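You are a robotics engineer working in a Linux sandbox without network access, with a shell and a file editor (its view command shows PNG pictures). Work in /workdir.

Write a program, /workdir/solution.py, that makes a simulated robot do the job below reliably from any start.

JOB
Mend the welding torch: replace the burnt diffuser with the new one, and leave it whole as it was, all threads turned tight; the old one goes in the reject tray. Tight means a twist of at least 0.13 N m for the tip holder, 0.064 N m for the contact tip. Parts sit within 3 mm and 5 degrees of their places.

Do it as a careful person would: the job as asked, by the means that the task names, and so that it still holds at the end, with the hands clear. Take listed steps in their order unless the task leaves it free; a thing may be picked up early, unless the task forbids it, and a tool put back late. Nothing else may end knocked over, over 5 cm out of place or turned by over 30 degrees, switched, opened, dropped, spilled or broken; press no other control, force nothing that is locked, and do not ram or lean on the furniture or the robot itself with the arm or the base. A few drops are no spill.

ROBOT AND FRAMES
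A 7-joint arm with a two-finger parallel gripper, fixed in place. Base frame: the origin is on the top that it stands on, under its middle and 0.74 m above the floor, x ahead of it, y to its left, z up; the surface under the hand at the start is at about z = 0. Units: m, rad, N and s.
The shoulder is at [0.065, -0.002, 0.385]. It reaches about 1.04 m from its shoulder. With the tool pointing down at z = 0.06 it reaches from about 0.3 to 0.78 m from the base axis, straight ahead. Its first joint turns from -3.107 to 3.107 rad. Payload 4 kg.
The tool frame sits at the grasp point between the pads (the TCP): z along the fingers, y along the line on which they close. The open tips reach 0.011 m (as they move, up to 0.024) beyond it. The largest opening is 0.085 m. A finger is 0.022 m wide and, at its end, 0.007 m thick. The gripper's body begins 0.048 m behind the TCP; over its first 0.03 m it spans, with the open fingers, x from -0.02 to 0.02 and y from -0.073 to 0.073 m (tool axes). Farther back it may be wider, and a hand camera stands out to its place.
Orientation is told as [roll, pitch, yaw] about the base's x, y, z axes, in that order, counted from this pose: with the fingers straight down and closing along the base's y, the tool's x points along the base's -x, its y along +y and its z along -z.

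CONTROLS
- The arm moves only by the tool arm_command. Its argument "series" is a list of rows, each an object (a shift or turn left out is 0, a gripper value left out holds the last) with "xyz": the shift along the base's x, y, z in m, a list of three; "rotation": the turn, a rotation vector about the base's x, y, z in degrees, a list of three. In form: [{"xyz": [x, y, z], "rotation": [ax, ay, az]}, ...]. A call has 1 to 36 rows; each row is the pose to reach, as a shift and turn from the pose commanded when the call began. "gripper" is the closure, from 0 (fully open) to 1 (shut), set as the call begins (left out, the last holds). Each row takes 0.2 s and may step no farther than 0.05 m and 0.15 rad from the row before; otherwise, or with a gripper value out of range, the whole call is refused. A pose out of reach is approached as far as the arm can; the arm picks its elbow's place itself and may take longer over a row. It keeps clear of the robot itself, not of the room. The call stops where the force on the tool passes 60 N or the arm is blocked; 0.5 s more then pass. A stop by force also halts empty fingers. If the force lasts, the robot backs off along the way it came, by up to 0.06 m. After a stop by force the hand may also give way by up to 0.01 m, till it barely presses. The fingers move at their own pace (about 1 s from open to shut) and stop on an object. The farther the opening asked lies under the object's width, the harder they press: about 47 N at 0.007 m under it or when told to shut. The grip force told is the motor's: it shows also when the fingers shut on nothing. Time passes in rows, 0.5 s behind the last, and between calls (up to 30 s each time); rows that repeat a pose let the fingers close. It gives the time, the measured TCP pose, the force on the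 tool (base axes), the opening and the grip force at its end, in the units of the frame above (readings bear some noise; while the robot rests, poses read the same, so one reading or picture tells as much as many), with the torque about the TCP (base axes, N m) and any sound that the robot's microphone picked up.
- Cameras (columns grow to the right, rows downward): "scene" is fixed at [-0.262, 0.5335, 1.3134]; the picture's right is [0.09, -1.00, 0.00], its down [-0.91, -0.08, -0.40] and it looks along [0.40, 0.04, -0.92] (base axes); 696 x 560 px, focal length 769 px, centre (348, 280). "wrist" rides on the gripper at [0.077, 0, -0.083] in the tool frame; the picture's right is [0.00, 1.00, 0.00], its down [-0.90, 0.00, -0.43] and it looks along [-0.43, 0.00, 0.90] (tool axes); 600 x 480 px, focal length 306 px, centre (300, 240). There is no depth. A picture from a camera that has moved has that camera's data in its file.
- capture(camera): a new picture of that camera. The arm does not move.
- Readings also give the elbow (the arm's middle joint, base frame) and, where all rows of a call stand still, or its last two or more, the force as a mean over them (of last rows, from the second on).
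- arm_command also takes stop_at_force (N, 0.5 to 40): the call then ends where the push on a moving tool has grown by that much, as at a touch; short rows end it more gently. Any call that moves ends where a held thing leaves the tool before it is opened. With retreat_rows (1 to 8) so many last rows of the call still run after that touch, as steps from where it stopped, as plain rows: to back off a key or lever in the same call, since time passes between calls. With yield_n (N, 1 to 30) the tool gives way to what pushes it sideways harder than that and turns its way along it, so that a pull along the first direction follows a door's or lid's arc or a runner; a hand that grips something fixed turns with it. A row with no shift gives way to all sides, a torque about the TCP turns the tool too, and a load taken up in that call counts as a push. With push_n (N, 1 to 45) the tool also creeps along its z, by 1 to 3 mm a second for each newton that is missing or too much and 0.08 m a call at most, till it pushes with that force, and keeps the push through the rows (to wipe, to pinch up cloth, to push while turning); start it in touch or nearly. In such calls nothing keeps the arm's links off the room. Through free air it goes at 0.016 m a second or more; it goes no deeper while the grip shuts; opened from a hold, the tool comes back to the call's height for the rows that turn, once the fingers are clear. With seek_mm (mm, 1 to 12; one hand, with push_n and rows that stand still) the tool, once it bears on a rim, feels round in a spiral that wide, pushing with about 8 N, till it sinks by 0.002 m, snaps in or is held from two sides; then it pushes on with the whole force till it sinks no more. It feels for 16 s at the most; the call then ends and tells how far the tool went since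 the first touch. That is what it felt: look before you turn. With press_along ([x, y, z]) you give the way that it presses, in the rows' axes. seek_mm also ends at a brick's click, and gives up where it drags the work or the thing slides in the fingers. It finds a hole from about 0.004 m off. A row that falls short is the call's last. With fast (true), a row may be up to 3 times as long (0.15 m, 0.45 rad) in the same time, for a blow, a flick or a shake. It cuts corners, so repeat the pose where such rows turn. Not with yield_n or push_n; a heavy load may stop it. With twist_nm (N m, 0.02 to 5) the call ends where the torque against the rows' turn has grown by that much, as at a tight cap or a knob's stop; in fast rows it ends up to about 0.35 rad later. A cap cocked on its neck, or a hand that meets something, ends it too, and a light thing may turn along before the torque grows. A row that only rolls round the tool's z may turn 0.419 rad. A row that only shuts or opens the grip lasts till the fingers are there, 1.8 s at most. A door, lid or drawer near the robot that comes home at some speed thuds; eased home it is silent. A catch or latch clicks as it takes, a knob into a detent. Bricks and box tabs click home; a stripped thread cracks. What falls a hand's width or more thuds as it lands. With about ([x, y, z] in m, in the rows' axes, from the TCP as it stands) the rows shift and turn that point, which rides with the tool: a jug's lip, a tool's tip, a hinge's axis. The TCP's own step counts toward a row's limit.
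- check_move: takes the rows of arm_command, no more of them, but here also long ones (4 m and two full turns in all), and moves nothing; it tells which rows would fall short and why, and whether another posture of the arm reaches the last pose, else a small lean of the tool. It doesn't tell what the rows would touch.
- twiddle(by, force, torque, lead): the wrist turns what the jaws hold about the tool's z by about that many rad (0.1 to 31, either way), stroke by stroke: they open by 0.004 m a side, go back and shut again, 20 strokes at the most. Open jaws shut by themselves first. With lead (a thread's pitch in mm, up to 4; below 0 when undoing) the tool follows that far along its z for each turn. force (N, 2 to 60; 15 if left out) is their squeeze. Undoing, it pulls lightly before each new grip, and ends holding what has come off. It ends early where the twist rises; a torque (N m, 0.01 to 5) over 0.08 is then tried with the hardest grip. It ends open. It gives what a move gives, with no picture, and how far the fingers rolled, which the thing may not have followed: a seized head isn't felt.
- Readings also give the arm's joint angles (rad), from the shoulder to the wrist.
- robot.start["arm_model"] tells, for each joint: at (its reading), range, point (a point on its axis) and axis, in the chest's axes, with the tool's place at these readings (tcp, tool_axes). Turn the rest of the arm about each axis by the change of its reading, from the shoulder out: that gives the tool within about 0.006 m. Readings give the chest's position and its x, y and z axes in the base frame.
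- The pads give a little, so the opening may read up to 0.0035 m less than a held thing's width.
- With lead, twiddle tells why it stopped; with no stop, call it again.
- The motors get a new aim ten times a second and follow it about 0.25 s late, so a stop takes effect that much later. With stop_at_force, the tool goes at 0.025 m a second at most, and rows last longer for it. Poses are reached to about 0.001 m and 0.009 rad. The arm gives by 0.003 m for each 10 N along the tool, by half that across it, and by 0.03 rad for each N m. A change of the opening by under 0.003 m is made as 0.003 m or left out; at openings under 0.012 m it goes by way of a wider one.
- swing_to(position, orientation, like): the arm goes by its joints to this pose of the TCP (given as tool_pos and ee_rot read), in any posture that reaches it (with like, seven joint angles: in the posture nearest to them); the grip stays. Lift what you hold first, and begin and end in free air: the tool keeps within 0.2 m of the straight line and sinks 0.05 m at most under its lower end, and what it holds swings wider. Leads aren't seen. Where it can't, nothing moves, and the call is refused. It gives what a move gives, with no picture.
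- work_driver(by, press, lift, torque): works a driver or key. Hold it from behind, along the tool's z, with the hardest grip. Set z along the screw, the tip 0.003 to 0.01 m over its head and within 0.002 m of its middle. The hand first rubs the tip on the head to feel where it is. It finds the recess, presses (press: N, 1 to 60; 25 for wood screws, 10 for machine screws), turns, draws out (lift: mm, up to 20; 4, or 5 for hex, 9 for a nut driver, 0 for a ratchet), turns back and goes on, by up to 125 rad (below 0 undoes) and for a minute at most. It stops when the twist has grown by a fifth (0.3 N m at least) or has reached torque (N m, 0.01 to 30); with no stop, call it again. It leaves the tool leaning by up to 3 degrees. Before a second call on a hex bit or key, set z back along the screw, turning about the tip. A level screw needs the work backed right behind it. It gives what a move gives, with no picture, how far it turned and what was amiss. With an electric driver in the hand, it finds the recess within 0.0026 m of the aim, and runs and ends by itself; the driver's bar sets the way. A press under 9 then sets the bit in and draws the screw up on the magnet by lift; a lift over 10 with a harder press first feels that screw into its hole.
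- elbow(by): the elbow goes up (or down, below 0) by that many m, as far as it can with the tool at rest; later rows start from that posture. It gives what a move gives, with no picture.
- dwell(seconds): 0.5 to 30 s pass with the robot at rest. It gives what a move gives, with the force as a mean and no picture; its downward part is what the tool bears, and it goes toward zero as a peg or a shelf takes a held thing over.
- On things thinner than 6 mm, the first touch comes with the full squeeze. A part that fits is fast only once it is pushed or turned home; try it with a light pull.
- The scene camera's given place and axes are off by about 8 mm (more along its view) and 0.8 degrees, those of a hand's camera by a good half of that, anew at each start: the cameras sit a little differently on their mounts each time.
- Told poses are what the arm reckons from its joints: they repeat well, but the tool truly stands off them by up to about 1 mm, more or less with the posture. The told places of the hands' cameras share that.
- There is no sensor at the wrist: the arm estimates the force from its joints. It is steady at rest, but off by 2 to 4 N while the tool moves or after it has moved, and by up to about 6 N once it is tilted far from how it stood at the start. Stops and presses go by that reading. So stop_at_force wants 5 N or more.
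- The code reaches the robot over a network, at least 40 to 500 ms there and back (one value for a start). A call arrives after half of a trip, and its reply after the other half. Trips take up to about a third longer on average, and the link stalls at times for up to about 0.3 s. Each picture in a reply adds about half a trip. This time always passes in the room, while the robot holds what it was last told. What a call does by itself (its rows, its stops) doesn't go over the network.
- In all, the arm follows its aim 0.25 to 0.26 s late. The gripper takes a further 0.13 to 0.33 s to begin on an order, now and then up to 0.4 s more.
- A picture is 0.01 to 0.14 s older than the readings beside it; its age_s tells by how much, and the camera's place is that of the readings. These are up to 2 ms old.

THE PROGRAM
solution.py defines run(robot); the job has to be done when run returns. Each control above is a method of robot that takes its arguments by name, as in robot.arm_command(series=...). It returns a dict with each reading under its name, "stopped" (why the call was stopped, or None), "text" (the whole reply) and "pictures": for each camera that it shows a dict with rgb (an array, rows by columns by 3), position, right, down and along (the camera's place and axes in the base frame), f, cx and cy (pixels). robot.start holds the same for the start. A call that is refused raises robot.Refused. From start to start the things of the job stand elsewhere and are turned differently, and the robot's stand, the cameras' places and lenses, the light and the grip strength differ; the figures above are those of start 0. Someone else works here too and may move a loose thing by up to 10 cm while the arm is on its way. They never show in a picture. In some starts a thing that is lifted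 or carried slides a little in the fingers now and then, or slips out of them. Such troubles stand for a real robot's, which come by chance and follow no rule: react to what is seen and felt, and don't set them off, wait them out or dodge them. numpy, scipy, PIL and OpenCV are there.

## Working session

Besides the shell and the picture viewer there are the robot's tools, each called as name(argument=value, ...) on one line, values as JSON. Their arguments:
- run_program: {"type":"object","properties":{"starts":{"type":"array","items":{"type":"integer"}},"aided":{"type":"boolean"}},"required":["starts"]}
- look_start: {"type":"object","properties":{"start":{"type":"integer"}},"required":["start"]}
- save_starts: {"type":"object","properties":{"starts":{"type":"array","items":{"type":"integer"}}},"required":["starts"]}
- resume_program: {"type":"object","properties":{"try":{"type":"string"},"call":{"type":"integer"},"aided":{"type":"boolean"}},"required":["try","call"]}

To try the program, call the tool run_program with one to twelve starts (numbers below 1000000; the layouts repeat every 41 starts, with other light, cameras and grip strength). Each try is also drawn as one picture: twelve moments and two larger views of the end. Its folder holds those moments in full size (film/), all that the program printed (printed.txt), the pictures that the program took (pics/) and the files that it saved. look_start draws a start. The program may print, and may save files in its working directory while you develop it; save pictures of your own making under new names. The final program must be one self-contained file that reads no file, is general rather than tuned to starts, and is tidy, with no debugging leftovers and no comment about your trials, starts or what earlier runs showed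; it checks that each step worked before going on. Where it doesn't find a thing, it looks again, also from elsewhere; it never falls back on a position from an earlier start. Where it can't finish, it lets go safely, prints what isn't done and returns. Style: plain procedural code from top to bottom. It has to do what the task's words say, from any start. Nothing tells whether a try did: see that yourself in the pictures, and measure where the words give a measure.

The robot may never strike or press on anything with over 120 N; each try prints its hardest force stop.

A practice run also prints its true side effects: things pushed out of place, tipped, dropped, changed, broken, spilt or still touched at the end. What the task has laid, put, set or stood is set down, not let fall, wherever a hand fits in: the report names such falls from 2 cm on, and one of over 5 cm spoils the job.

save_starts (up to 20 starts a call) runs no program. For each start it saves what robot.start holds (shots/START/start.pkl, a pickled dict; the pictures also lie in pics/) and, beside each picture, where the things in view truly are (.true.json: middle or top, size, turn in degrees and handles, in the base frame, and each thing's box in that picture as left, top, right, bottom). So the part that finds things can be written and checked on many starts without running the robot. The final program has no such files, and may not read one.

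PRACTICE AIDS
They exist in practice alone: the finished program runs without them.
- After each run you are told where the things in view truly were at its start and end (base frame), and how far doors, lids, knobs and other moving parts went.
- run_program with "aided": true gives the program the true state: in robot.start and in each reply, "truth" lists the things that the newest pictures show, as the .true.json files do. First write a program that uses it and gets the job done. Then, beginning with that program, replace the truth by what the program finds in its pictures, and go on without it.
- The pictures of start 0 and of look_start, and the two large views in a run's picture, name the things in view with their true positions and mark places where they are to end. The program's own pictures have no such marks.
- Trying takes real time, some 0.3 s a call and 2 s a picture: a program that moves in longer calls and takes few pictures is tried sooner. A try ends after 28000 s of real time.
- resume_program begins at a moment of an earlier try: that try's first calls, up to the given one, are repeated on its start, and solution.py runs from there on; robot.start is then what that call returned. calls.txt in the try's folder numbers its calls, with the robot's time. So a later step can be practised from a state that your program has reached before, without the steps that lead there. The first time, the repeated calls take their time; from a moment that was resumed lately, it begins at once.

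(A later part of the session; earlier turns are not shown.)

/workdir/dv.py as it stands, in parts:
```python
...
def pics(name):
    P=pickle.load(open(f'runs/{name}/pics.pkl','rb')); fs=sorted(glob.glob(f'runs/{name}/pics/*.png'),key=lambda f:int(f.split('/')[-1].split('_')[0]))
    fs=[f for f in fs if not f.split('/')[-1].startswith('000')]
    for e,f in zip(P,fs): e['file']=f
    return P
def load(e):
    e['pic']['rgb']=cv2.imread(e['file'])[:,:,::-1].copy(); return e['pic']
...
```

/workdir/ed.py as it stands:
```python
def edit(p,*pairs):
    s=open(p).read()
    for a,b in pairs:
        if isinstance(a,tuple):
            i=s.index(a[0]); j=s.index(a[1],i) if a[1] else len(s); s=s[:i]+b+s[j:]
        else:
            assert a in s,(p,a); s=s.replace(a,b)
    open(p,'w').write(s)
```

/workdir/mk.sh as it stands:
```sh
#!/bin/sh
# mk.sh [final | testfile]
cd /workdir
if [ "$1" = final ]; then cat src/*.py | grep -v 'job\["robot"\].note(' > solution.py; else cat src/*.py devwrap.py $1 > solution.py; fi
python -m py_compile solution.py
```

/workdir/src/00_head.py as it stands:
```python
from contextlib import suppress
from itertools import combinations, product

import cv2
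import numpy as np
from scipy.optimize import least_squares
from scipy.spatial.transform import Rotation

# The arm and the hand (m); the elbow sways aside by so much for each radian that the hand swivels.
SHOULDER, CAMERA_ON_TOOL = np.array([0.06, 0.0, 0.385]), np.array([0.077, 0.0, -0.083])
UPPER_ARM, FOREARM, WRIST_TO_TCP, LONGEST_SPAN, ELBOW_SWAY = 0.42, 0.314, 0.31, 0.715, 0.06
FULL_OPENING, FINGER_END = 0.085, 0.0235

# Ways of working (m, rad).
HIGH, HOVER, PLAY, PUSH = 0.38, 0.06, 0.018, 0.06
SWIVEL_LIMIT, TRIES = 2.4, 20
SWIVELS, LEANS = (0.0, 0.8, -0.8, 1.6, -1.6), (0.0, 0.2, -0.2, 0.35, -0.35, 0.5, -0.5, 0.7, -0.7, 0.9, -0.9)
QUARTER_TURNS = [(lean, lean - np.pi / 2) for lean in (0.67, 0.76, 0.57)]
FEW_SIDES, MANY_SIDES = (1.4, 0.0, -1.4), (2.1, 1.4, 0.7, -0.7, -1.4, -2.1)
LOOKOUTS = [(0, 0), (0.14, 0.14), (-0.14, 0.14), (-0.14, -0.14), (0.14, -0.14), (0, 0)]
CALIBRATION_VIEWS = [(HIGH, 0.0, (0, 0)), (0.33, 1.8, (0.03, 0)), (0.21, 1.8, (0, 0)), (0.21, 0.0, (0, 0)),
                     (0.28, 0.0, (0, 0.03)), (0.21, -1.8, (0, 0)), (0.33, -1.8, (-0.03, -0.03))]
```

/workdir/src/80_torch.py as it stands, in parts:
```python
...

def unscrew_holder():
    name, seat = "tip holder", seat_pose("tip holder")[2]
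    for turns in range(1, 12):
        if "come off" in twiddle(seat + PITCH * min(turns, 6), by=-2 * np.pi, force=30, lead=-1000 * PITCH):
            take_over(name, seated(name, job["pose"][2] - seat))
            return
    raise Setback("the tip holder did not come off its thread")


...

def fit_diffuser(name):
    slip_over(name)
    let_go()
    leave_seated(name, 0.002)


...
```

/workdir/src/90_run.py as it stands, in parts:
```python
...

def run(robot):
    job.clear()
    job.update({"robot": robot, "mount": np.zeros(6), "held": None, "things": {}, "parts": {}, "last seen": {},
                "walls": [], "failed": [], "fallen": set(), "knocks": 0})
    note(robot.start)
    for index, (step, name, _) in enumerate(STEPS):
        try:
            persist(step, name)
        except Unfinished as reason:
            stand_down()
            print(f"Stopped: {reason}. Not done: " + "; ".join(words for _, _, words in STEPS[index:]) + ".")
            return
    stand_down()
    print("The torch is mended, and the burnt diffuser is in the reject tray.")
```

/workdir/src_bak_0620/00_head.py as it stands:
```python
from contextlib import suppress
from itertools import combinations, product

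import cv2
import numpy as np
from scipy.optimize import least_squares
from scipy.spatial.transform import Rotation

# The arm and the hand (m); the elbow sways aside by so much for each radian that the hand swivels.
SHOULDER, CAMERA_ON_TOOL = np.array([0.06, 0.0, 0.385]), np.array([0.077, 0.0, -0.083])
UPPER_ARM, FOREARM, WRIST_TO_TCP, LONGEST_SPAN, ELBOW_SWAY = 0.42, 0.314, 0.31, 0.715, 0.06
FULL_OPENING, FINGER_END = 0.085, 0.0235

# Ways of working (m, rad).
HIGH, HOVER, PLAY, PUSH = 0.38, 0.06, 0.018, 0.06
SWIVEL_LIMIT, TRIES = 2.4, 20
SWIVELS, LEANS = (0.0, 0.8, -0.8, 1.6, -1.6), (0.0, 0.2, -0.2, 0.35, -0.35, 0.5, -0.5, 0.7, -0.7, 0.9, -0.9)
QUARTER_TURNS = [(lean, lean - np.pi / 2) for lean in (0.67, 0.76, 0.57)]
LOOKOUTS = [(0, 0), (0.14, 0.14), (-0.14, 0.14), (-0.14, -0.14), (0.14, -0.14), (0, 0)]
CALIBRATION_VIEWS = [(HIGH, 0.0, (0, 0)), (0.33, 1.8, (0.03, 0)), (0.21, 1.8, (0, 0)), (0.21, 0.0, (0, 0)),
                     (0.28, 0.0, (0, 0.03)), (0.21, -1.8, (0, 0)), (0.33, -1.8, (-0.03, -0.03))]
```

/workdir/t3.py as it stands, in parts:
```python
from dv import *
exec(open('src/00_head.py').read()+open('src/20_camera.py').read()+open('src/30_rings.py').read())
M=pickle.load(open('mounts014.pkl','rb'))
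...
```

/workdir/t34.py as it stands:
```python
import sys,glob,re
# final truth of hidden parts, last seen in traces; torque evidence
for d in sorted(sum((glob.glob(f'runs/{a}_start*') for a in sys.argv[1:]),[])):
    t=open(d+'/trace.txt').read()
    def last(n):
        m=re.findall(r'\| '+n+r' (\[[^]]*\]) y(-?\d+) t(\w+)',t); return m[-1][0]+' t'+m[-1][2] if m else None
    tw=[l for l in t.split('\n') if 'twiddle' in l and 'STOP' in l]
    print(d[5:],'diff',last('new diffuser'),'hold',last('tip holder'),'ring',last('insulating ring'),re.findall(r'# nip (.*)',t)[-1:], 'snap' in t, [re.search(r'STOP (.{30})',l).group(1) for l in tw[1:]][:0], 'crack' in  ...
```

```bash
cd /workdir && grep -n "leaflet\|PRINT\|grip \|push\|standing?\|lying?\|STOP" runs/044_start53/trace.txt | cut -c1-260 | head -60
```

```text
1:1 TEST/back_off/set_fingers t444 p[0.5268,0.0836,0.0389] r[-0.0,-0.5,1.25] w0.0216 g0 F[1.0,-1.0,0.0] ELBOW0.10 | insulating ring [0.52,0.12,0.109] y-180 t0 | new diffuser [0.536,0.124,0.019] y104 t0 | tip holder [0.44,0.26,0.011] y-176 t0 | contact tip [0.4
2:2 TEST/back_off t446 p[0.5164,0.0518,0.1003] r[0.0,-0.5,1.24] w0.0216 g0 F[-1.0,1.0,-0.0] ELBOW0.11 | torch leaflet [0.468,-0.097,0.133] y175 t0
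15:   # lying? new diffuser [0.532  0.1273 4.7905] 0.3654 0.0 [0.37, 0.37, 0.32, 0.31, 0.33, 0.3]
38:   # lying? new diffuser [ 0.7311 -0.1899  0.    ] 0.0 0.0 [0.0, -0.21, 0.0, -0.21, 0.0, -0.21]
51:   # lying? new diffuser [0.5671 0.2781 0.    ] 0.0 0.0 [0.0, -0.18, 0.0, -0.18, 0.0, -0.17]
74:   # lying? new diffuser [0.5344 0.1272 2.9994] 0.6534 0.0 [0.65, 0.65, 0.56, 0.56, 0.45, 0.44]
88:   # lying? new diffuser [ 3.7170e-01 -2.1000e-03  3.1551e+00] 0.4948 0.0 [0.49, 0.49, 0.46, 0.46, 0.47, 0.47]
101:   # lying? new diffuser [ 0.5163 -0.0285  1.558 ] 0.4855 0.01 [0.47, 0.48, 0.43, 0.43, 0.48, 0.49]
114:   # lying? new diffuser [ 0.3997 -0.0318  1.4478] 0.4315 0.01 [0.42, 0.42, 0.41, 0.41, 0.43, 0.43]
150:   # standing? new diffuser face [0.5348 0.1246 0.028 ] 0.0007 3
152:   # grip [ 0.5251  0.1417  0.0379 -1.0524 -0.7   ] 0.02 -0.7 0.032
158:   # PRINT Setback: the new diffuser is no longer where it was.
174:   # lying? new diffuser [ 0.5344  0.1286 -1.2812] 0.6004 0.0 [0.6, 0.6, 0.53, 0.53, 0.46, 0.45]
210:   # standing? new diffuser face [0.5353 0.124  0.0277] 0.0004 2
212:   # grip [0.5256 0.1412 0.0376 2.0878 0.7   ] 0.02 0.7 0.032
225:170 TEST/fit_diffuser/slip_over/pick_up/park/set_down/lower t721 p[0.5102,0.3719,0.0279] r[0.0,-0.7,-0.88] w0.0193 g36 F[-2.0,0.0,2.0] ELBOW0.04 STOP stopped in row 14: the force on the tool changed by as much as was asked; the commanded pose now lies on t
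226:171 TEST/fit_diffuser/slip_over/pick_up/park/set_down/lower t723 p[0.5097,0.372,0.028] r[-0.0,-0.7,-0.87] w0.0193 g36 F[-1.0,0.0,2.0] ELBOW0.04 STOP stopped in row 4: the force on the tool changed by as much as was asked; the commanded pose now lies on the
241:   # standing? new diffuser face [0.5218 0.3562 0.0174] 0.0002 3
243:   # grip [0.5218 0.3562 0.028  0.657  0.    ] 0.02 0.0 0.038
257:194 TEST/fit_diffuser/slip_over/lower t764 p[0.5195,0.1191,0.1569] r[-0.0,-0.0,-2.88] w0.0193 g37 F[-1.0,0.0,1.0] ELBOW0.05 STOP stopped in row 9: the force on the tool changed by as much as was asked; the commanded pose now lies on the ro HAND[0,0,19]t0
258:195 TEST/fit_diffuser/slip_over/lower t765 p[0.5201,0.1194,0.157] r[0.01,0.0,-2.88] w0.0193 g37 F[-1.0,0.0,1.0] ELBOW0.05 STOP stopped in row 4: the force on the tool changed by as much as was asked; the commanded pose now lies on the ro HAND[1,0,19]t0
260:196 TEST/fit_diffuser/slip_over t773 p[0.5191,0.1204,0.1394] r[0.02,0.01,-2.88] w0.0193 g37 F[-1.0,0.0,7.0] ELBOW0.05 STOP stopped in row 3: it sank and bears again, or is held from two sides; the commanded pose is now the measured o HAND[1,0,19]t1
268:   # PRINT OK
```

```bash
cd /workdir && python - <<'E'
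import glob,re
for p in sorted(glob.glob('src/*.py')):
    s=open(p).read().strip('\n')+'\n'
    s=re.sub(r'\n{4,}','\n\n\n',s)
    if not p.endswith('00_head.py'): s='\n\n'+s
    open(p,'w').write(s)
E
./mk.sh final; awk 'length>125{print FILENAME": "FNR": "length}' src/*.py; wc solution.py; python -m pyflakes solution.py 2>&1 | head; python -m pycodestyle --max-line-length=130 solution.py 2>&1 | head; grep -l -i "crack" runs/*/trace.txt | head; grep -n 'robot"\].note(' src/*.py | cut -c1-120
python - <<'E'
import ast,re
s=open('/workdir/solution.py').read()
t=ast.parse(s)
names=[n.name for n in t.body if isinstance(n,(ast.FunctionDef,ast.ClassDef))]
for n in t.body:
    if isinstance(n,ast.Assign):
        for x in ast.walk(n.targets[0]):
            if isinstance(x,ast.Name): names.append(x.id)
for n in names:
    if len(re.findall(r'\b'+n+r'\b',s))<2: print('unused',n)
for f in t.body:
    if isinstance(f,ast.FunctionDef):
        st={x.id for x in ast.walk(f) if isinstance(x,ast.Name) and isinstance(x.ctx,ast.Store)}|{a.arg for a in f.args.args}
        ld={x.id for x in ast.walk(f) if isinstance(x,ast.Name) and isinstance(x.ctx,ast.Load)}
        if st-ld-{'_'}: print(f.name,st-ld)
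        if not ast.get_docstring(f): print('nodoc',f.name,end='; ')
E
```

```text
src/45_things.py: 23: 129
src/45_things.py: 83: 126
src/45_things.py: 93: 129
src/50_arm.py: 195: 127
src/60_find.py: 9: 128
src/60_find.py: 117: 128
src/70_handle.py: 69: 126
 1331  8223 64849 solution.py
python3.13: No module named pyflakes
python3.13: No module named pycodestyle
src/60_find.py:88:    job["robot"].note("measure", name, round(score + share, 2), radii)
src/60_find.py:124:    job["robot"].note("holes", np.sum(np.power(darker, 3)) / np.sum(np.abs(darker) ** 3))
src/60_find.py:136:            job["robot"].note("standing?", name, end, top, miss, len(some))
src/60_find.py:152:    job["robot"].note("lying?", name, place, score, level, [round(fit[1], 2) for fit in fits])
src/60_find.py:194:            job["robot"].note("spots", np.round(spots, 3).tolist())
src/70_handle.py:120:    job["robot"].note("push", push)
src/70_handle.py:168:    job["robot"].note("grip", pose, width, lean, opening)
src/70_handle.py:260:    job["robot"].note("tray", seen, coloured)
src/70_handle.py:285:    job["robot"].note("dark", dark)
src/80_torch.py:94:        job["robot"].note("slide", (point - top) @ along, miss)
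src/80_torch.py:112:        job["robot"].note("touch", job["pose"][:3] - pose[:3])
src/80_torch.py:129:            job["robot"].note("rise", point[2] - top[2], miss)
src/80_torch.py:171:    job["robot"].note("nip", job["reply"]["ft_torque"])
src/90_run.py:11:    job["robot"].note("things", job["things"], [(w[0][:2] - 0.5 * w[1][:2, 0], w[1][:2, 0]) for w in jo
unused run
nodoc wrap; nodoc circle; nodoc corners; nodoc azimuth; nodoc wrist_from_shoulder; nodoc project; nodoc raised; nodoc set_fingers; nodoc moving_points; nodoc end_for_end; nodoc remember; nodoc on_end; nodoc in_tray; nodoc unscrew_holder; nodoc fit_diffuser; nodoc run; 
```

```bash
cd /workdir && python - <<'E'
from ed import edit
edit('src/00_head.py',('from contextlib import suppress','''"""Replaces a welding torch's burnt diffuser with the new one, and leaves the torch whole and tight."""

from contextlib import suppress'''))
edit('src/80_torch.py',
 ('''def unscrew_holder():
''','''def unscrew_holder():
    """Turns the gripped tip holder, with the contact tip in it, till it comes off its thread."""
'''),
 ('''def fit_diffuser(name):
''','''def fit_diffuser(name):
    """Slips the diffuser over the torch's stud, and leaves it on its seat."""
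'''))
edit('src/90_run.py',('''def run(robot):
''','''def run(robot):
    """Takes the steps in their order, and says how far it got."""
'''))
E
./mk.sh; cat sb.sh; python - <<'E'
import glob,re,numpy as np
for f in sorted(glob.glob('/workdir/runs/0[34]*/trace.txt')):
    s=open(f).read()
    for name in ('insulating ring',):
        P=np.array([eval(m) for m in re.findall(name+r' (\[[^\]]*\])',s)])
        if len(P) and np.ptp(P,axis=0).max()>0.002: print(f,name,np.ptp(P,axis=0))
E
```

```text
#!/bin/sh
# setbacks per run
for d in runs/$1_start*; do printf "%s: " ${d#runs/}; awk '/^[0-9]+ /{n=$1} /PRINT/{sub(/.*PRINT /,""); sub(/Setback: the /,""); printf "[%s] %s ", n, substr($0,1,44)} /arm_takes/{c++} /swing|square_up/{s++} END{printf " {checks %d squares %d}\n",c,s}' $d/trace.txt | cut -c1-${2:-420}; done
```

run_program(starts=[77,78,79,80,81,82,83,84,85,86,87,88], aided=true)

```text
start 77: the program ran to its end; ended at 863 s after 210 calls; force stops 0; side effects: none; picture: runs/045_start77/film.png
truly, at the start (base frame, m): new diffuser middle [0.319, 0.361, 0.009], turned -88.0 degrees; torch nozzle middle [0.52, 0.22, 0.133], turned 180.0 degrees; scrap top [0.77, 0.23, 0.004], turned 180.0 degrees; peg block middle [0.35, 0.28, 0.01], turned 180.0 degrees; tip block middle [0.31, 0.18, 0.007], turned 180.0 degrees
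truly, at the end (base frame, m): contact tip middle [0.52, 0.22, 0.16], turned 97.0 degrees; torch nozzle middle [0.52, 0.22, 0.133], turned -179.0 degrees; burnt diffuser middle [0.752, 0.224, 0.013], turned 174.0 degrees; scrap top [0.772, 0.231, 0.004], turned -180.0 degrees; peg block middle [0.35, 0.28, 0.01], turned 180.0 degrees; tip block middle [0.31, 0.18, 0.007], turned 180.0 degrees; torch leaflet middle [0.64, -0.054, 0.133], turned 168.0 degrees; reject tray middle [0.772, 0.231, 0.015], turned -180.0 degrees
[210] The torch is mended, and the burnt diffuser is in the reject tray.

start 78: the program ran to its end; ended at 818 s after 207 calls; force stops 0; side effects: none; picture: runs/045_start78/film.png
truly, at the start (base frame, m): new diffuser middle [0.298, 0.194, 0.009], turned 140.0 degrees; contact tip middle [0.52, 0.07, 0.161], turned -180.0 degrees; torch nozzle middle [0.52, 0.07, 0.133], turned 180.0 degrees; scrap top [0.77, 0.08, 0.004], turned 180.0 degrees; torch leaflet middle [0.502, -0.176, 0.133], turned -162.0 degrees
truly, at the end (base frame, m): contact tip middle [0.52, 0.07, 0.16], turned -99.0 degrees; torch nozzle middle [0.52, 0.07, 0.133], turned 178.0 degrees; burnt diffuser middle [0.75, 0.078, 0.013], turned 178.0 degrees; scrap top [0.772, 0.08, 0.004], turned -180.0 degrees; torch leaflet middle [0.502, -0.176, 0.133], turned -162.0 degrees; peg block middle [0.35, 0.13, 0.01], turned 180.0 degrees; tip block middle [0.31, 0.03, 0.007], turned 180.0 degrees; reject tray middle [0.772, 0.08, 0.015], turned -180.0 degrees
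[207] The torch is mended, and the burnt diffuser is in the reject tray.

start 79: the program ran to its end; ended at 805 s after 214 calls; force stops 0; side effects: none; picture: runs/045_start79/film.png
truly, at the start (base frame, m): new diffuser middle [0.337, -0.031, 0.009], turned 86.0 degrees; contact tip middle [0.47, 0.07, 0.161], turned -180.0 degrees; torch nozzle middle [0.47, 0.07, 0.133], turned 180.0 degrees; scrap top [0.72, 0.08, 0.004], turned 180.0 degrees; torch leaflet middle [0.561, -0.239, 0.133], turned -178.0 degrees; reject tray middle [0.72, 0.08, 0.015], turned 180.0 degrees
truly, at the end (base frame, m): contact tip middle [0.47, 0.07, 0.16], turned 141.0 degrees; torch nozzle middle [0.47, 0.07, 0.133], turned 178.0 degrees; burnt diffuser middle [0.701, 0.077, 0.013], turned 177.0 degrees; scrap top [0.722, 0.08, 0.004], turned 180.0 degrees; peg block middle [0.3, 0.13, 0.01], turned 180.0 degrees; tip block middle [0.26, 0.03, 0.007], turned 180.0 degrees; torch leaflet middle [0.561, -0.239, 0.133], turned -178.0 degrees; reject tray middle [0.722, 0.08, 0.015], turned 180.0 degrees
[214] The torch is mended, and the burnt diffuser is in the reject tray.

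start 80: the program ran to its end; ended at 889 s after 250 calls; force stops 0; side effects: none; picture: runs/045_start80/film.png
truly, at the start (base frame, m): new diffuser middle [0.311, 0.335, 0.019], turned 135.0 degrees; contact tip middle [0.52, 0.22, 0.161], turned -180.0 degrees; torch nozzle middle [0.52, 0.22, 0.133], turned 180.0 degrees; scrap top [0.77, 0.23, 0.004], turned 180.0 degrees; torch leaflet middle [0.508, -0.044, 0.133], turned 170.0 degrees
truly, at the end (base frame, m): contact tip middle [0.52, 0.22, 0.16], turned -150.0 degrees; torch nozzle middle [0.52, 0.22, 0.133], turned -89.0 degrees; burnt diffuser middle [0.752, 0.224, 0.013], turned 174.0 degrees; scrap top [0.771, 0.231, 0.004], turned 180.0 degrees; torch leaflet middle [0.508, -0.044, 0.133], turned 170.0 degrees; peg block middle [0.358, 0.324, 0.01], turned 172.0 degrees; tip block middle [0.31, 0.18, 0.007], turned 180.0 degrees; reject tray middle [0.771, 0.231, 0.015], turned 180.0 degrees
[250] The torch is mended, and the burnt diffuser is in the reject tray.

start 81: the program ran to its end; ended at 857 s after 210 calls; force stops 0; side effects: none; picture: runs/045_start81/film.png
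truly, at the start (base frame, m): new diffuser middle [0.464, 0.398, 0.009], turned -94.0 degrees; contact tip middle [0.52, 0.22, 0.161], turned -180.0 degrees; torch nozzle middle [0.52, 0.22, 0.133], turned 180.0 degrees; scrap top [0.77, 0.23, 0.004], turned 180.0 degrees; peg block middle [0.35, 0.28, 0.01], turned 180.0 degrees; tip block middle [0.31, 0.18, 0.007], turned 180.0 degrees
truly, at the end (base frame, m): contact tip middle [0.52, 0.22, 0.16], turned -143.0 degrees; torch nozzle middle [0.52, 0.22, 0.133], turned -134.0 degrees; burnt diffuser middle [0.75, 0.224, 0.013], turned 175.0 degrees; scrap top [0.771, 0.23, 0.004], turned -180.0 degrees; peg block middle [0.35, 0.28, 0.01], turned 180.0 degrees; torch leaflet middle [0.606, -0.041, 0.133], turned -165.0 degrees; tip block middle [0.31, 0.18, 0.007], turned 180.0 degrees; reject tray middle [0.771, 0.23, 0.015], turned -180.0 degrees
[210] The torch is mended, and the burnt diffuser is in the reject tray.

start 82: the program ran to its end; ended at 818 s after 234 calls; force stops 0; side effects: none; picture: runs/045_start82/film.png
truly, at the start (base frame, m): new diffuser middle [0.245, 0.546, 0.019], turned 117.0 degrees; contact tip middle [0.28, 0.52, 0.161], turned -90.0 degrees; torch nozzle middle [0.28, 0.52, 0.133], turned -90.0 degrees; scrap top [0.27, 0.77, 0.004], turned -90.0 degrees; torch leaflet middle [0.506, 0.41, 0.133], turned -97.0 degrees; tip block middle [0.32, 0.31, 0.007], turned -90.0 degrees; peg block middle [0.22, 0.35, 0.01], turned -90.0 degrees
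truly, at the end (base frame, m): contact tip middle [0.28, 0.52, 0.16], turned -100.0 degrees; torch nozzle middle [0.28, 0.52, 0.133], turned -91.0 degrees; burnt diffuser middle [0.267, 0.751, 0.013], turned -86.0 degrees; scrap top [0.27, 0.771, 0.004], turned -90.0 degrees; torch leaflet middle [0.506, 0.41, 0.133], turned -97.0 degrees; peg block middle [0.22, 0.35, 0.01], turned -90.0 degrees; tip block middle [0.32, 0.31, 0.007], turned -90.0 degrees; reject tray middle [0.27, 0.771, 0.015], turned -90.0 degrees
[234] The torch is mended, and the burnt diffuser is in the reject tray.

start 83: the program ran to its end; ended at 788 s after 210 calls; force stops 0; side effects: none; picture: runs/045_start83/film.png
truly, at the start (base frame, m): new diffuser middle [0.445, 0.254, 0.009], turned -137.0 degrees; contact tip middle [0.37, 0.17, 0.161], turned -180.0 degrees; torch nozzle middle [0.37, 0.17, 0.133], turned 180.0 degrees; scrap top [0.62, 0.18, 0.004], turned 180.0 degrees; peg block middle [0.2, 0.23, 0.01], turned 180.0 degrees
truly, at the end (base frame, m): contact tip middle [0.37, 0.17, 0.16], turned 161.0 degrees; torch nozzle middle [0.37, 0.17, 0.133], turned 180.0 degrees; burnt diffuser middle [0.601, 0.174, 0.013], turned 169.0 degrees; scrap top [0.621, 0.18, 0.004], turned -180.0 degrees; torch leaflet middle [0.35, -0.096, 0.133], turned 165.0 degrees; peg block middle [0.2, 0.23, 0.01], turned 180.0 degrees; tip block middle [0.16, 0.13, 0.007], turned 180.0 degrees; reject tray middle [0.621, 0.18, 0.015], turned -180.0 degrees
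[210] The torch is mended, and the burnt diffuser is in the reject tray.

start 84: the program ran to its end; ended at 844 s after 210 calls; force stops 0; side effects: none; picture: runs/045_start84/film.png
truly, at the start (base frame, m): new diffuser middle [0.474, 0.162, 0.009], turned -159.0 degrees; contact tip middle [0.52, 0.07, 0.161], turned -180.0 degrees; torch nozzle middle [0.52, 0.07, 0.133], turned 180.0 degrees; scrap top [0.77, 0.08, 0.004], turned 180.0 degrees
truly, at the end (base frame, m): contact tip middle [0.52, 0.07, 0.16], turned 139.0 degrees; torch nozzle middle [0.52, 0.07, 0.133], turned 179.0 degrees; burnt diffuser middle [0.75, 0.077, 0.013], turned 178.0 degrees; scrap top [0.771, 0.08, 0.004], turned 180.0 degrees; torch leaflet middle [0.609, -0.139, 0.133], turned 166.0 degrees; peg block middle [0.35, 0.13, 0.01], turned 180.0 degrees; tip block middle [0.31, 0.03, 0.007], turned 180.0 degrees; reject tray middle [0.771, 0.08, 0.015], turned 180.0 degrees
[210] The torch is mended, and the burnt diffuser is in the reject tray.

start 85: the program ran to its end; ended at 810 s after 211 calls; force stops 0; side effects: none; picture: runs/045_start85/film.png
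truly, at the start (base frame, m): new diffuser middle [0.402, 0.148, 0.009], turned 143.0 degrees; contact tip middle [0.47, 0.07, 0.161], turned -180.0 degrees; torch nozzle middle [0.47, 0.07, 0.133], turned 180.0 degrees; scrap top [0.72, 0.08, 0.004], turned 180.0 degrees; peg block middle [0.3, 0.13, 0.01], turned 180.0 degrees; torch leaflet middle [0.572, -0.182, 0.133], turned -176.0 degrees
truly, at the end (base frame, m): contact tip middle [0.47, 0.07, 0.16], turned 142.0 degrees; torch nozzle middle [0.47, 0.07, 0.133], turned 178.0 degrees; burnt diffuser middle [0.701, 0.078, 0.013], turned 177.0 degrees; scrap top [0.721, 0.08, 0.004], turned 180.0 degrees; peg block middle [0.3, 0.13, 0.01], turned 180.0 degrees; torch leaflet middle [0.572, -0.182, 0.133], turned -176.0 degrees; tip block middle [0.26, 0.03, 0.007], turned 180.0 degrees; reject tray middle [0.721, 0.08, 0.015], turned 180.0 degrees
[211] The torch is mended, and the burnt diffuser is in the reject tray.

start 86: the program ran to its end; ended at 889 s after 214 calls; force stops 0; side effects: none; picture: runs/045_start86/film.png
truly, at the start (base frame, m): new diffuser middle [0.625, 0.104, 0.009], turned -105.0 degrees; contact tip middle [0.52, 0.22, 0.161], turned -180.0 degrees; torch nozzle middle [0.52, 0.22, 0.133], turned 180.0 degrees; scrap top [0.77, 0.23, 0.004], turned 180.0 degrees; torch leaflet middle [0.441, -0.058, 0.133], turned -169.0 degrees
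truly, at the end (base frame, m): contact tip middle [0.52, 0.22, 0.16], turned -86.0 degrees; torch nozzle middle [0.52, 0.22, 0.133], turned -135.0 degrees; burnt diffuser middle [0.751, 0.225, 0.013], turned 174.0 degrees; scrap top [0.771, 0.231, 0.004], turned 180.0 degrees; peg block middle [0.35, 0.28, 0.01], turned 180.0 degrees; torch leaflet middle [0.441, -0.058, 0.133], turned -169.0 degrees; tip block middle [0.31, 0.18, 0.007], turned 180.0 degrees; reject tray middle [0.771, 0.231, 0.015], turned 180.0 degrees
[214] The torch is mended, and the burnt diffuser is in the reject tray.

start 87: the program ran to its end; ended at 804 s after 210 calls; force stops 0; side effects: none; picture: runs/045_start87/film.png
truly, at the start (base frame, m): new diffuser middle [0.642, 0.044, 0.009], turned 164.0 degrees; contact tip middle [0.52, 0.12, 0.161], turned -180.0 degrees; torch nozzle middle [0.52, 0.12, 0.133], turned 180.0 degrees; scrap top [0.77, 0.13, 0.004], turned 180.0 degrees; torch leaflet middle [0.529, -0.128, 0.133], turned -172.0 degrees
truly, at the end (base frame, m): contact tip middle [0.52, 0.12, 0.16], turned -154.0 degrees; torch nozzle middle [0.52, 0.12, 0.133], turned 179.0 degrees; burnt diffuser middle [0.75, 0.126, 0.013], turned 176.0 degrees; scrap top [0.771, 0.13, 0.004], turned -180.0 degrees; torch leaflet middle [0.529, -0.128, 0.133], turned -172.0 degrees; peg block middle [0.35, 0.18, 0.01], turned 180.0 degrees; tip block middle [0.31, 0.08, 0.007], turned 180.0 degrees; reject tray middle [0.771, 0.13, 0.015], turned -180.0 degrees
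[210] The torch is mended, and the burnt diffuser is in the reject tray.

start 88: the program ran to its end; ended at 1012 s after 359 calls; force stops 0; side effects: none; picture: runs/045_start88/film.png
truly, at the start (base frame, m): new diffuser middle [0.431, 0.334, 0.009], turned 176.0 degrees; contact tip middle [0.37, 0.12, 0.161], turned -180.0 degrees; torch nozzle middle [0.37, 0.12, 0.133], turned 180.0 degrees; scrap top [0.62, 0.13, 0.004], turned 180.0 degrees; torch leaflet middle [0.498, -0.128, 0.133], turned -176.0 degrees
truly, at the end (base frame, m): contact tip middle [0.37, 0.12, 0.16], turned -27.0 degrees; torch nozzle middle [0.37, 0.12, 0.133], turned -180.0 degrees; burnt diffuser middle [0.601, 0.126, 0.013], turned 176.0 degrees; scrap top [0.621, 0.13, 0.004], turned -180.0 degrees; peg block middle [0.2, 0.18, 0.01], turned 180.0 degrees; torch leaflet middle [0.498, -0.128, 0.133], turned -176.0 degrees; tip block middle [0.16, 0.08, 0.007], turned 180.0 degrees; reject tray middle [0.621, 0.13, 0.015], turned -180.0 degrees
[359] The torch is mended, and the burnt diffuser is in the reject tray.
```

```bash
cd /workdir; ./sb.sh 045; grep -n "peg block" runs/045_start80/trace.txt | grep -v things | sed 's/\(.\{130\}\).*\(peg block [^|]*\).*/\1 ... \2/' | head; python t34.py 045
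```

```text
045_start77: [210] The torch is mended, and the burnt diffuser   {checks 21 squares 0}
045_start78: [207] The torch is mended, and the burnt diffuser   {checks 21 squares 0}
045_start79: [214] The torch is mended, and the burnt diffuser   {checks 21 squares 0}
045_start80: [186] nozzle sat askew in the fingers. [188] nozzle slipped out of the fingers. [250] The torch is mended, and the burnt diffuser   {checks 29 squares 0}
045_start81: [210] The torch is mended, and the burnt diffuser   {checks 21 squares 0}
045_start82: [234] The torch is mended, and the burnt diffuser   {checks 26 squares 0}
045_start83: [210] The torch is mended, and the burnt diffuser   {checks 21 squares 0}
045_start84: [210] The torch is mended, and the burnt diffuser   {checks 21 squares 0}
045_start85: [211] The torch is mended, and the burnt diffuser   {checks 21 squares 0}
045_start86: [214] The torch is mended, and the burnt diffuser   {checks 21 squares 0}
045_start87: [210] The torch is mended, and the burnt diffuser   {checks 21 squares 0}
045_start88: [59] tip holder slipped out of the fingers. [197] tip holder slipped out of the fingers. [359] The torch is mended, and the burnt diffuser   {checks 59 squares 0}
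2:2 survey/calibrate/travel t6 p[0.4878,0.1378,0.3843] r[0.0,0.0,2.6] w0.085 g0 F[-1.0,1.0,-2.0] | tip block [0.31,0.18,0.007] y18 ... peg block [0.358,0.324,0.01] y172 t0
045_start77 diff [0.319,0.361,0.009] t0 hold [0.52,0.22,0.14] t0 ring [0.52,0.22,0.108] t0 ['[-0.13, 0.33, 0.22]'] True [] False
045_start78 diff [0.298,0.194,0.009] t0 hold [0.52,0.07,0.14] t0 ring [0.52,0.07,0.108] t0 ['[0.03, -0.13, 0.01]'] True [] False
045_start79 diff [0.337,-0.032,0.009] t0 hold [0.47,0.07,0.14] t0 ring [0.47,0.07,0.108] t0 ['[-0.28, -0.46, 0.23]'] True [] False
045_start80 diff [0.311,0.335,0.019] t0 hold [0.52,0.22,0.14] t0 ring [0.521,0.22,0.108] t0 ['[-0.12, -0.09, 0.4]'] True [] False
045_start81 diff [0.464,0.398,0.009] t0 hold [0.52,0.22,0.14] t0 ring [0.52,0.22,0.108] t0 ['[-0.03, -0.08, -0.09]'] True [] False
045_start82 diff [0.28,0.52,0.12] t0 hold [0.28,0.52,0.14] t0 ring [0.28,0.52,0.108] t0 ['[0.3, -0.18, 0.06]'] True [] False
045_start83 diff [0.445,0.255,0.009] t0 hold [0.37,0.17,0.14] t0 ring [0.37,0.17,0.108] t0 ['[-0.06, 0.06, 0.05]'] True [] False
045_start84 diff [0.474,0.162,0.009] t0 hold [0.52,0.07,0.14] t0 ring [0.52,0.07,0.108] t0 ['[0.12, -0.25, 0.1]'] True [] False
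045_start85 diff [0.401,0.149,0.009] t0 hold [0.47,0.07,0.14] t0 ring [0.47,0.07,0.108] t0 ['[0.26, 0.13, 0.14]'] True [] False
045_start86 diff [0.625,0.104,0.009] t0 hold [0.52,0.22,0.14] t0 ring [0.52,0.22,0.108] t0 ['[-0.35, 0.45, 0.22]'] True [] False
045_start87 diff [0.642,0.044,0.009] t0 hold [0.52,0.12,0.14] t0 ring [0.52,0.12,0.108] t0 ['[0.02, 0.1, 0.19]'] True [] False
045_start88 diff [0.431,0.334,0.009] t0 hold [0.37,0.12,0.14] t0 ring [0.37,0.12,0.108] t0 ['[0.05, -0.11, 0.19]'] True [] False
```

```bash
cd /workdir && python - <<'E'
import pickle,glob
for d in sorted(glob.glob('runs/045_*')):
    P=pickle.load(open(d+'/pics.pkl','rb'))
    out={}
    for p in P:
        for t in p['truth'] or []:
            if t['name'] in('new diffuser','tip holder','contact tip','torch nozzle','insulating ring'): out[t['name']]=(t['centre'],t.get('tilt'))
    print(d[5:],out)
E
ls runs/045_start88; cat runs/045_start88/printed.txt | head
```

```text
045_start77 {'new diffuser': ([0.52, 0.22, 0.12], 0), 'torch nozzle': ([0.52, 0.22, 0.133], 0), 'contact tip': ([0.52, 0.22, 0.16], 0), 'insulating ring': ([0.52, 0.22, 0.108], 0), 'tip holder': ([0.52, 0.22, 0.14], 0)}
045_start78 {'new diffuser': ([0.52, 0.07, 0.12], 0), 'contact tip': ([0.52, 0.07, 0.16], 0), 'torch nozzle': ([0.52, 0.07, 0.133], 0), 'insulating ring': ([0.52, 0.07, 0.108], 0), 'tip holder': ([0.52, 0.07, 0.14], 0)}
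045_start79 {'new diffuser': ([0.47, 0.07, 0.12], 0), 'contact tip': ([0.47, 0.07, 0.16], 0), 'torch nozzle': ([0.47, 0.07, 0.133], 0), 'insulating ring': ([0.47, 0.07, 0.108], 0), 'tip holder': ([0.47, 0.07, 0.14], 0)}
045_start80 {'new diffuser': ([0.52, 0.22, 0.12], 0), 'contact tip': ([0.52, 0.22, 0.16], 0), 'torch nozzle': ([0.52, 0.22, 0.133], 0), 'tip holder': ([0.52, 0.22, 0.14], 0), 'insulating ring': ([0.521, 0.22, 0.108], 0)}
045_start81 {'new diffuser': ([0.52, 0.22, 0.12], 0), 'contact tip': ([0.52, 0.22, 0.16], 0), 'torch nozzle': ([0.52, 0.22, 0.133], 0), 'insulating ring': ([0.52, 0.22, 0.108], 0), 'tip holder': ([0.52, 0.22, 0.14], 0)}
045_start82 {'new diffuser': ([0.28, 0.52, 0.12], 0), 'contact tip': ([0.28, 0.52, 0.16], 0), 'torch nozzle': ([0.28, 0.52, 0.133], 0), 'tip holder': ([0.28, 0.52, 0.14], 0), 'insulating ring': ([0.28, 0.52, 0.108], 0)}
045_start83 {'new diffuser': ([0.37, 0.17, 0.12], 0), 'contact tip': ([0.37, 0.17, 0.16], 0), 'torch nozzle': ([0.37, 0.17, 0.133], 0), 'insulating ring': ([0.37, 0.17, 0.108], 0), 'tip holder': ([0.37, 0.17, 0.14], 0)}
045_start84 {'new diffuser': ([0.52, 0.07, 0.12], 0), 'contact tip': ([0.52, 0.07, 0.16], 0), 'torch nozzle': ([0.52, 0.07, 0.133], 0), 'insulating ring': ([0.52, 0.07, 0.108], 0), 'tip holder': ([0.52, 0.07, 0.14], 0)}
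045_start85 {'new diffuser': ([0.47, 0.07, 0.12], 0), 'contact tip': ([0.47, 0.07, 0.16], 0), 'torch nozzle': ([0.47, 0.07, 0.133], 0), 'insulating ring': ([0.47, 0.07, 0.108], 0), 'tip holder': ([0.47, 0.07, 0.14], 0)}
045_start86 {'new diffuser': ([0.52, 0.22, 0.12], 0), 'contact tip': ([0.52, 0.22, 0.16], 0), 'torch nozzle': ([0.52, 0.22, 0.133], 0), 'insulating ring': ([0.52, 0.22, 0.108], 0), 'tip holder': ([0.52, 0.22, 0.14], 0)}
045_start87 {'new diffuser': ([0.52, 0.12, 0.12], 0), 'contact tip': ([0.52, 0.12, 0.16], 0), 'torch nozzle': ([0.52, 0.12, 0.133], 0), 'insulating ring': ([0.52, 0.12, 0.108], 0), 'tip holder': ([0.52, 0.12, 0.14], 0)}
045_start88 {'new diffuser': ([0.37, 0.12, 0.12], 0), 'contact tip': ([0.37, 0.12, 0.16], 0), 'torch nozzle': ([0.37, 0.12, 0.133], 0), 'tip holder': ([0.37, 0.12, 0.14], 0), 'insulating ring': ([0.37, 0.12, 0.108], 0)}
calls.txt
film
film.png
jobs.pkl
pics
pics.pkl
printed.txt
solution.py
survey.pkl
trace.txt
[359] The torch is mended, and the burnt diffuser is in the reject tray.
```

View /workdir/runs/045_start88/film.png

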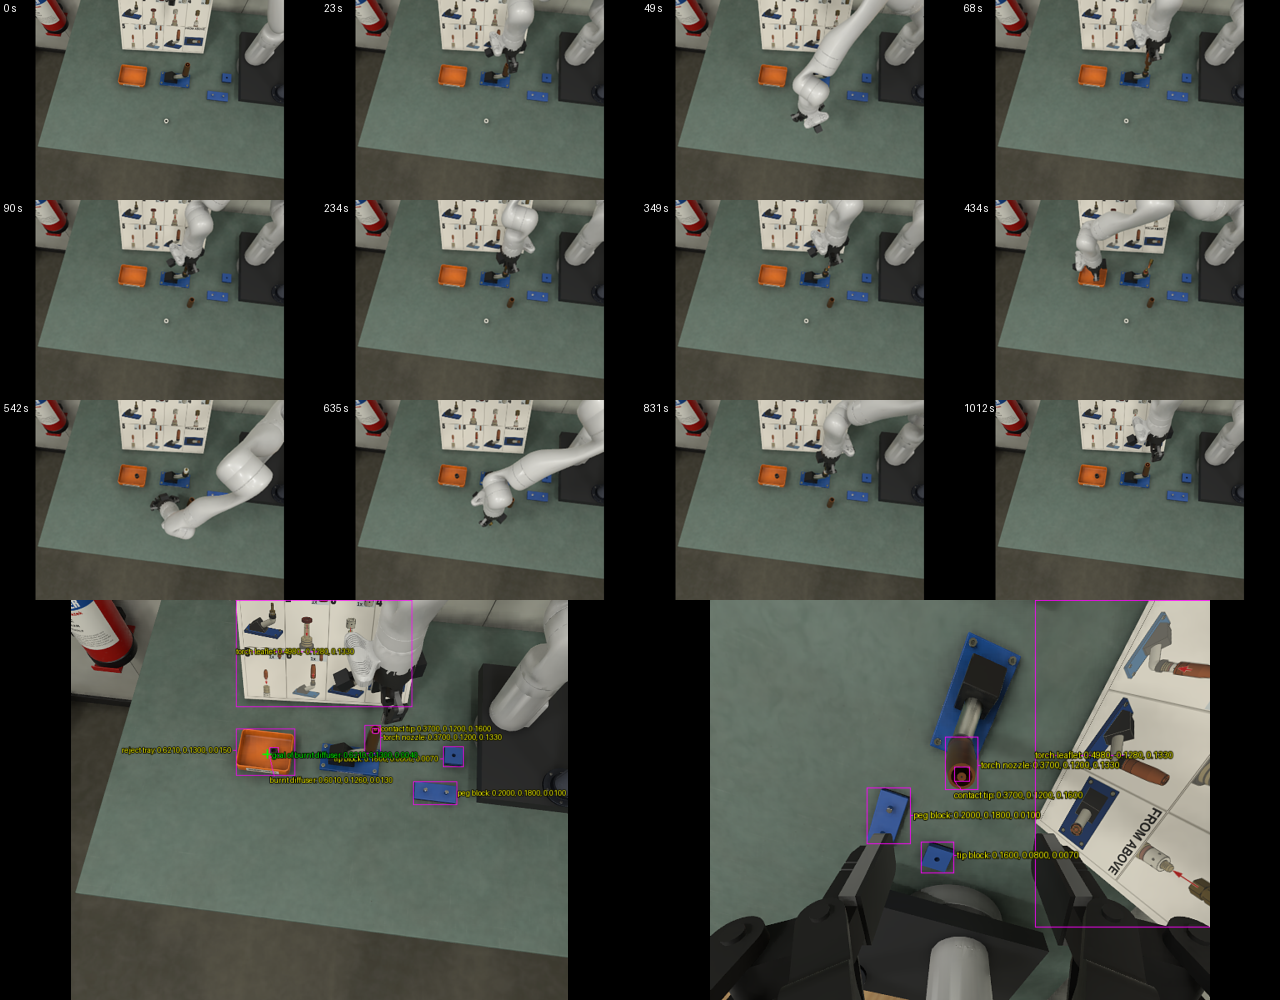

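```bash
cd /workdir && python - <<'E'
import pickle,glob
P=pickle.load(open('runs/045_start88/pics.pkl','rb'))
for p in P[:3]:
    for t in p['truth'] or []:
        if t['name'] in('scrap','reject tray'): print(t)
E
./mk.sh final; grep -n "note(\"\|truth\|open(\|pickle\|start [0-9]" solution.py; wc -l solution.py; md5sum solution.py
```

```text
{'name': 'scrap', 'top': [0.62, 0.13, 0.004], 'size': [0.124, 0.094], 'yaw': 180.0}
{'name': 'scrap', 'top': [0.62, 0.13, 0.004], 'size': [0.124, 0.094], 'yaw': 180.0}
{'name': 'reject tray', 'centre': [0.62, 0.13, 0.015], 'size': [0.13, 0.1, 0.03], 'yaw': 180.0, 'tilt': 0, 'foot_top_z': [0.0, 0.03]}
{'name': 'scrap', 'top': [0.62, 0.13, 0.004], 'size': [0.124, 0.094], 'yaw': 180.0}
{'name': 'reject tray', 'centre': [0.62, 0.13, 0.015], 'size': [0.13, 0.1, 0.03], 'yaw': 180.0, 'tilt': 0, 'foot_top_z': [0.0, 0.03]}
1336 solution.py
f1772ec5f8708ea7c9c234b85152af3d  solution.py
```

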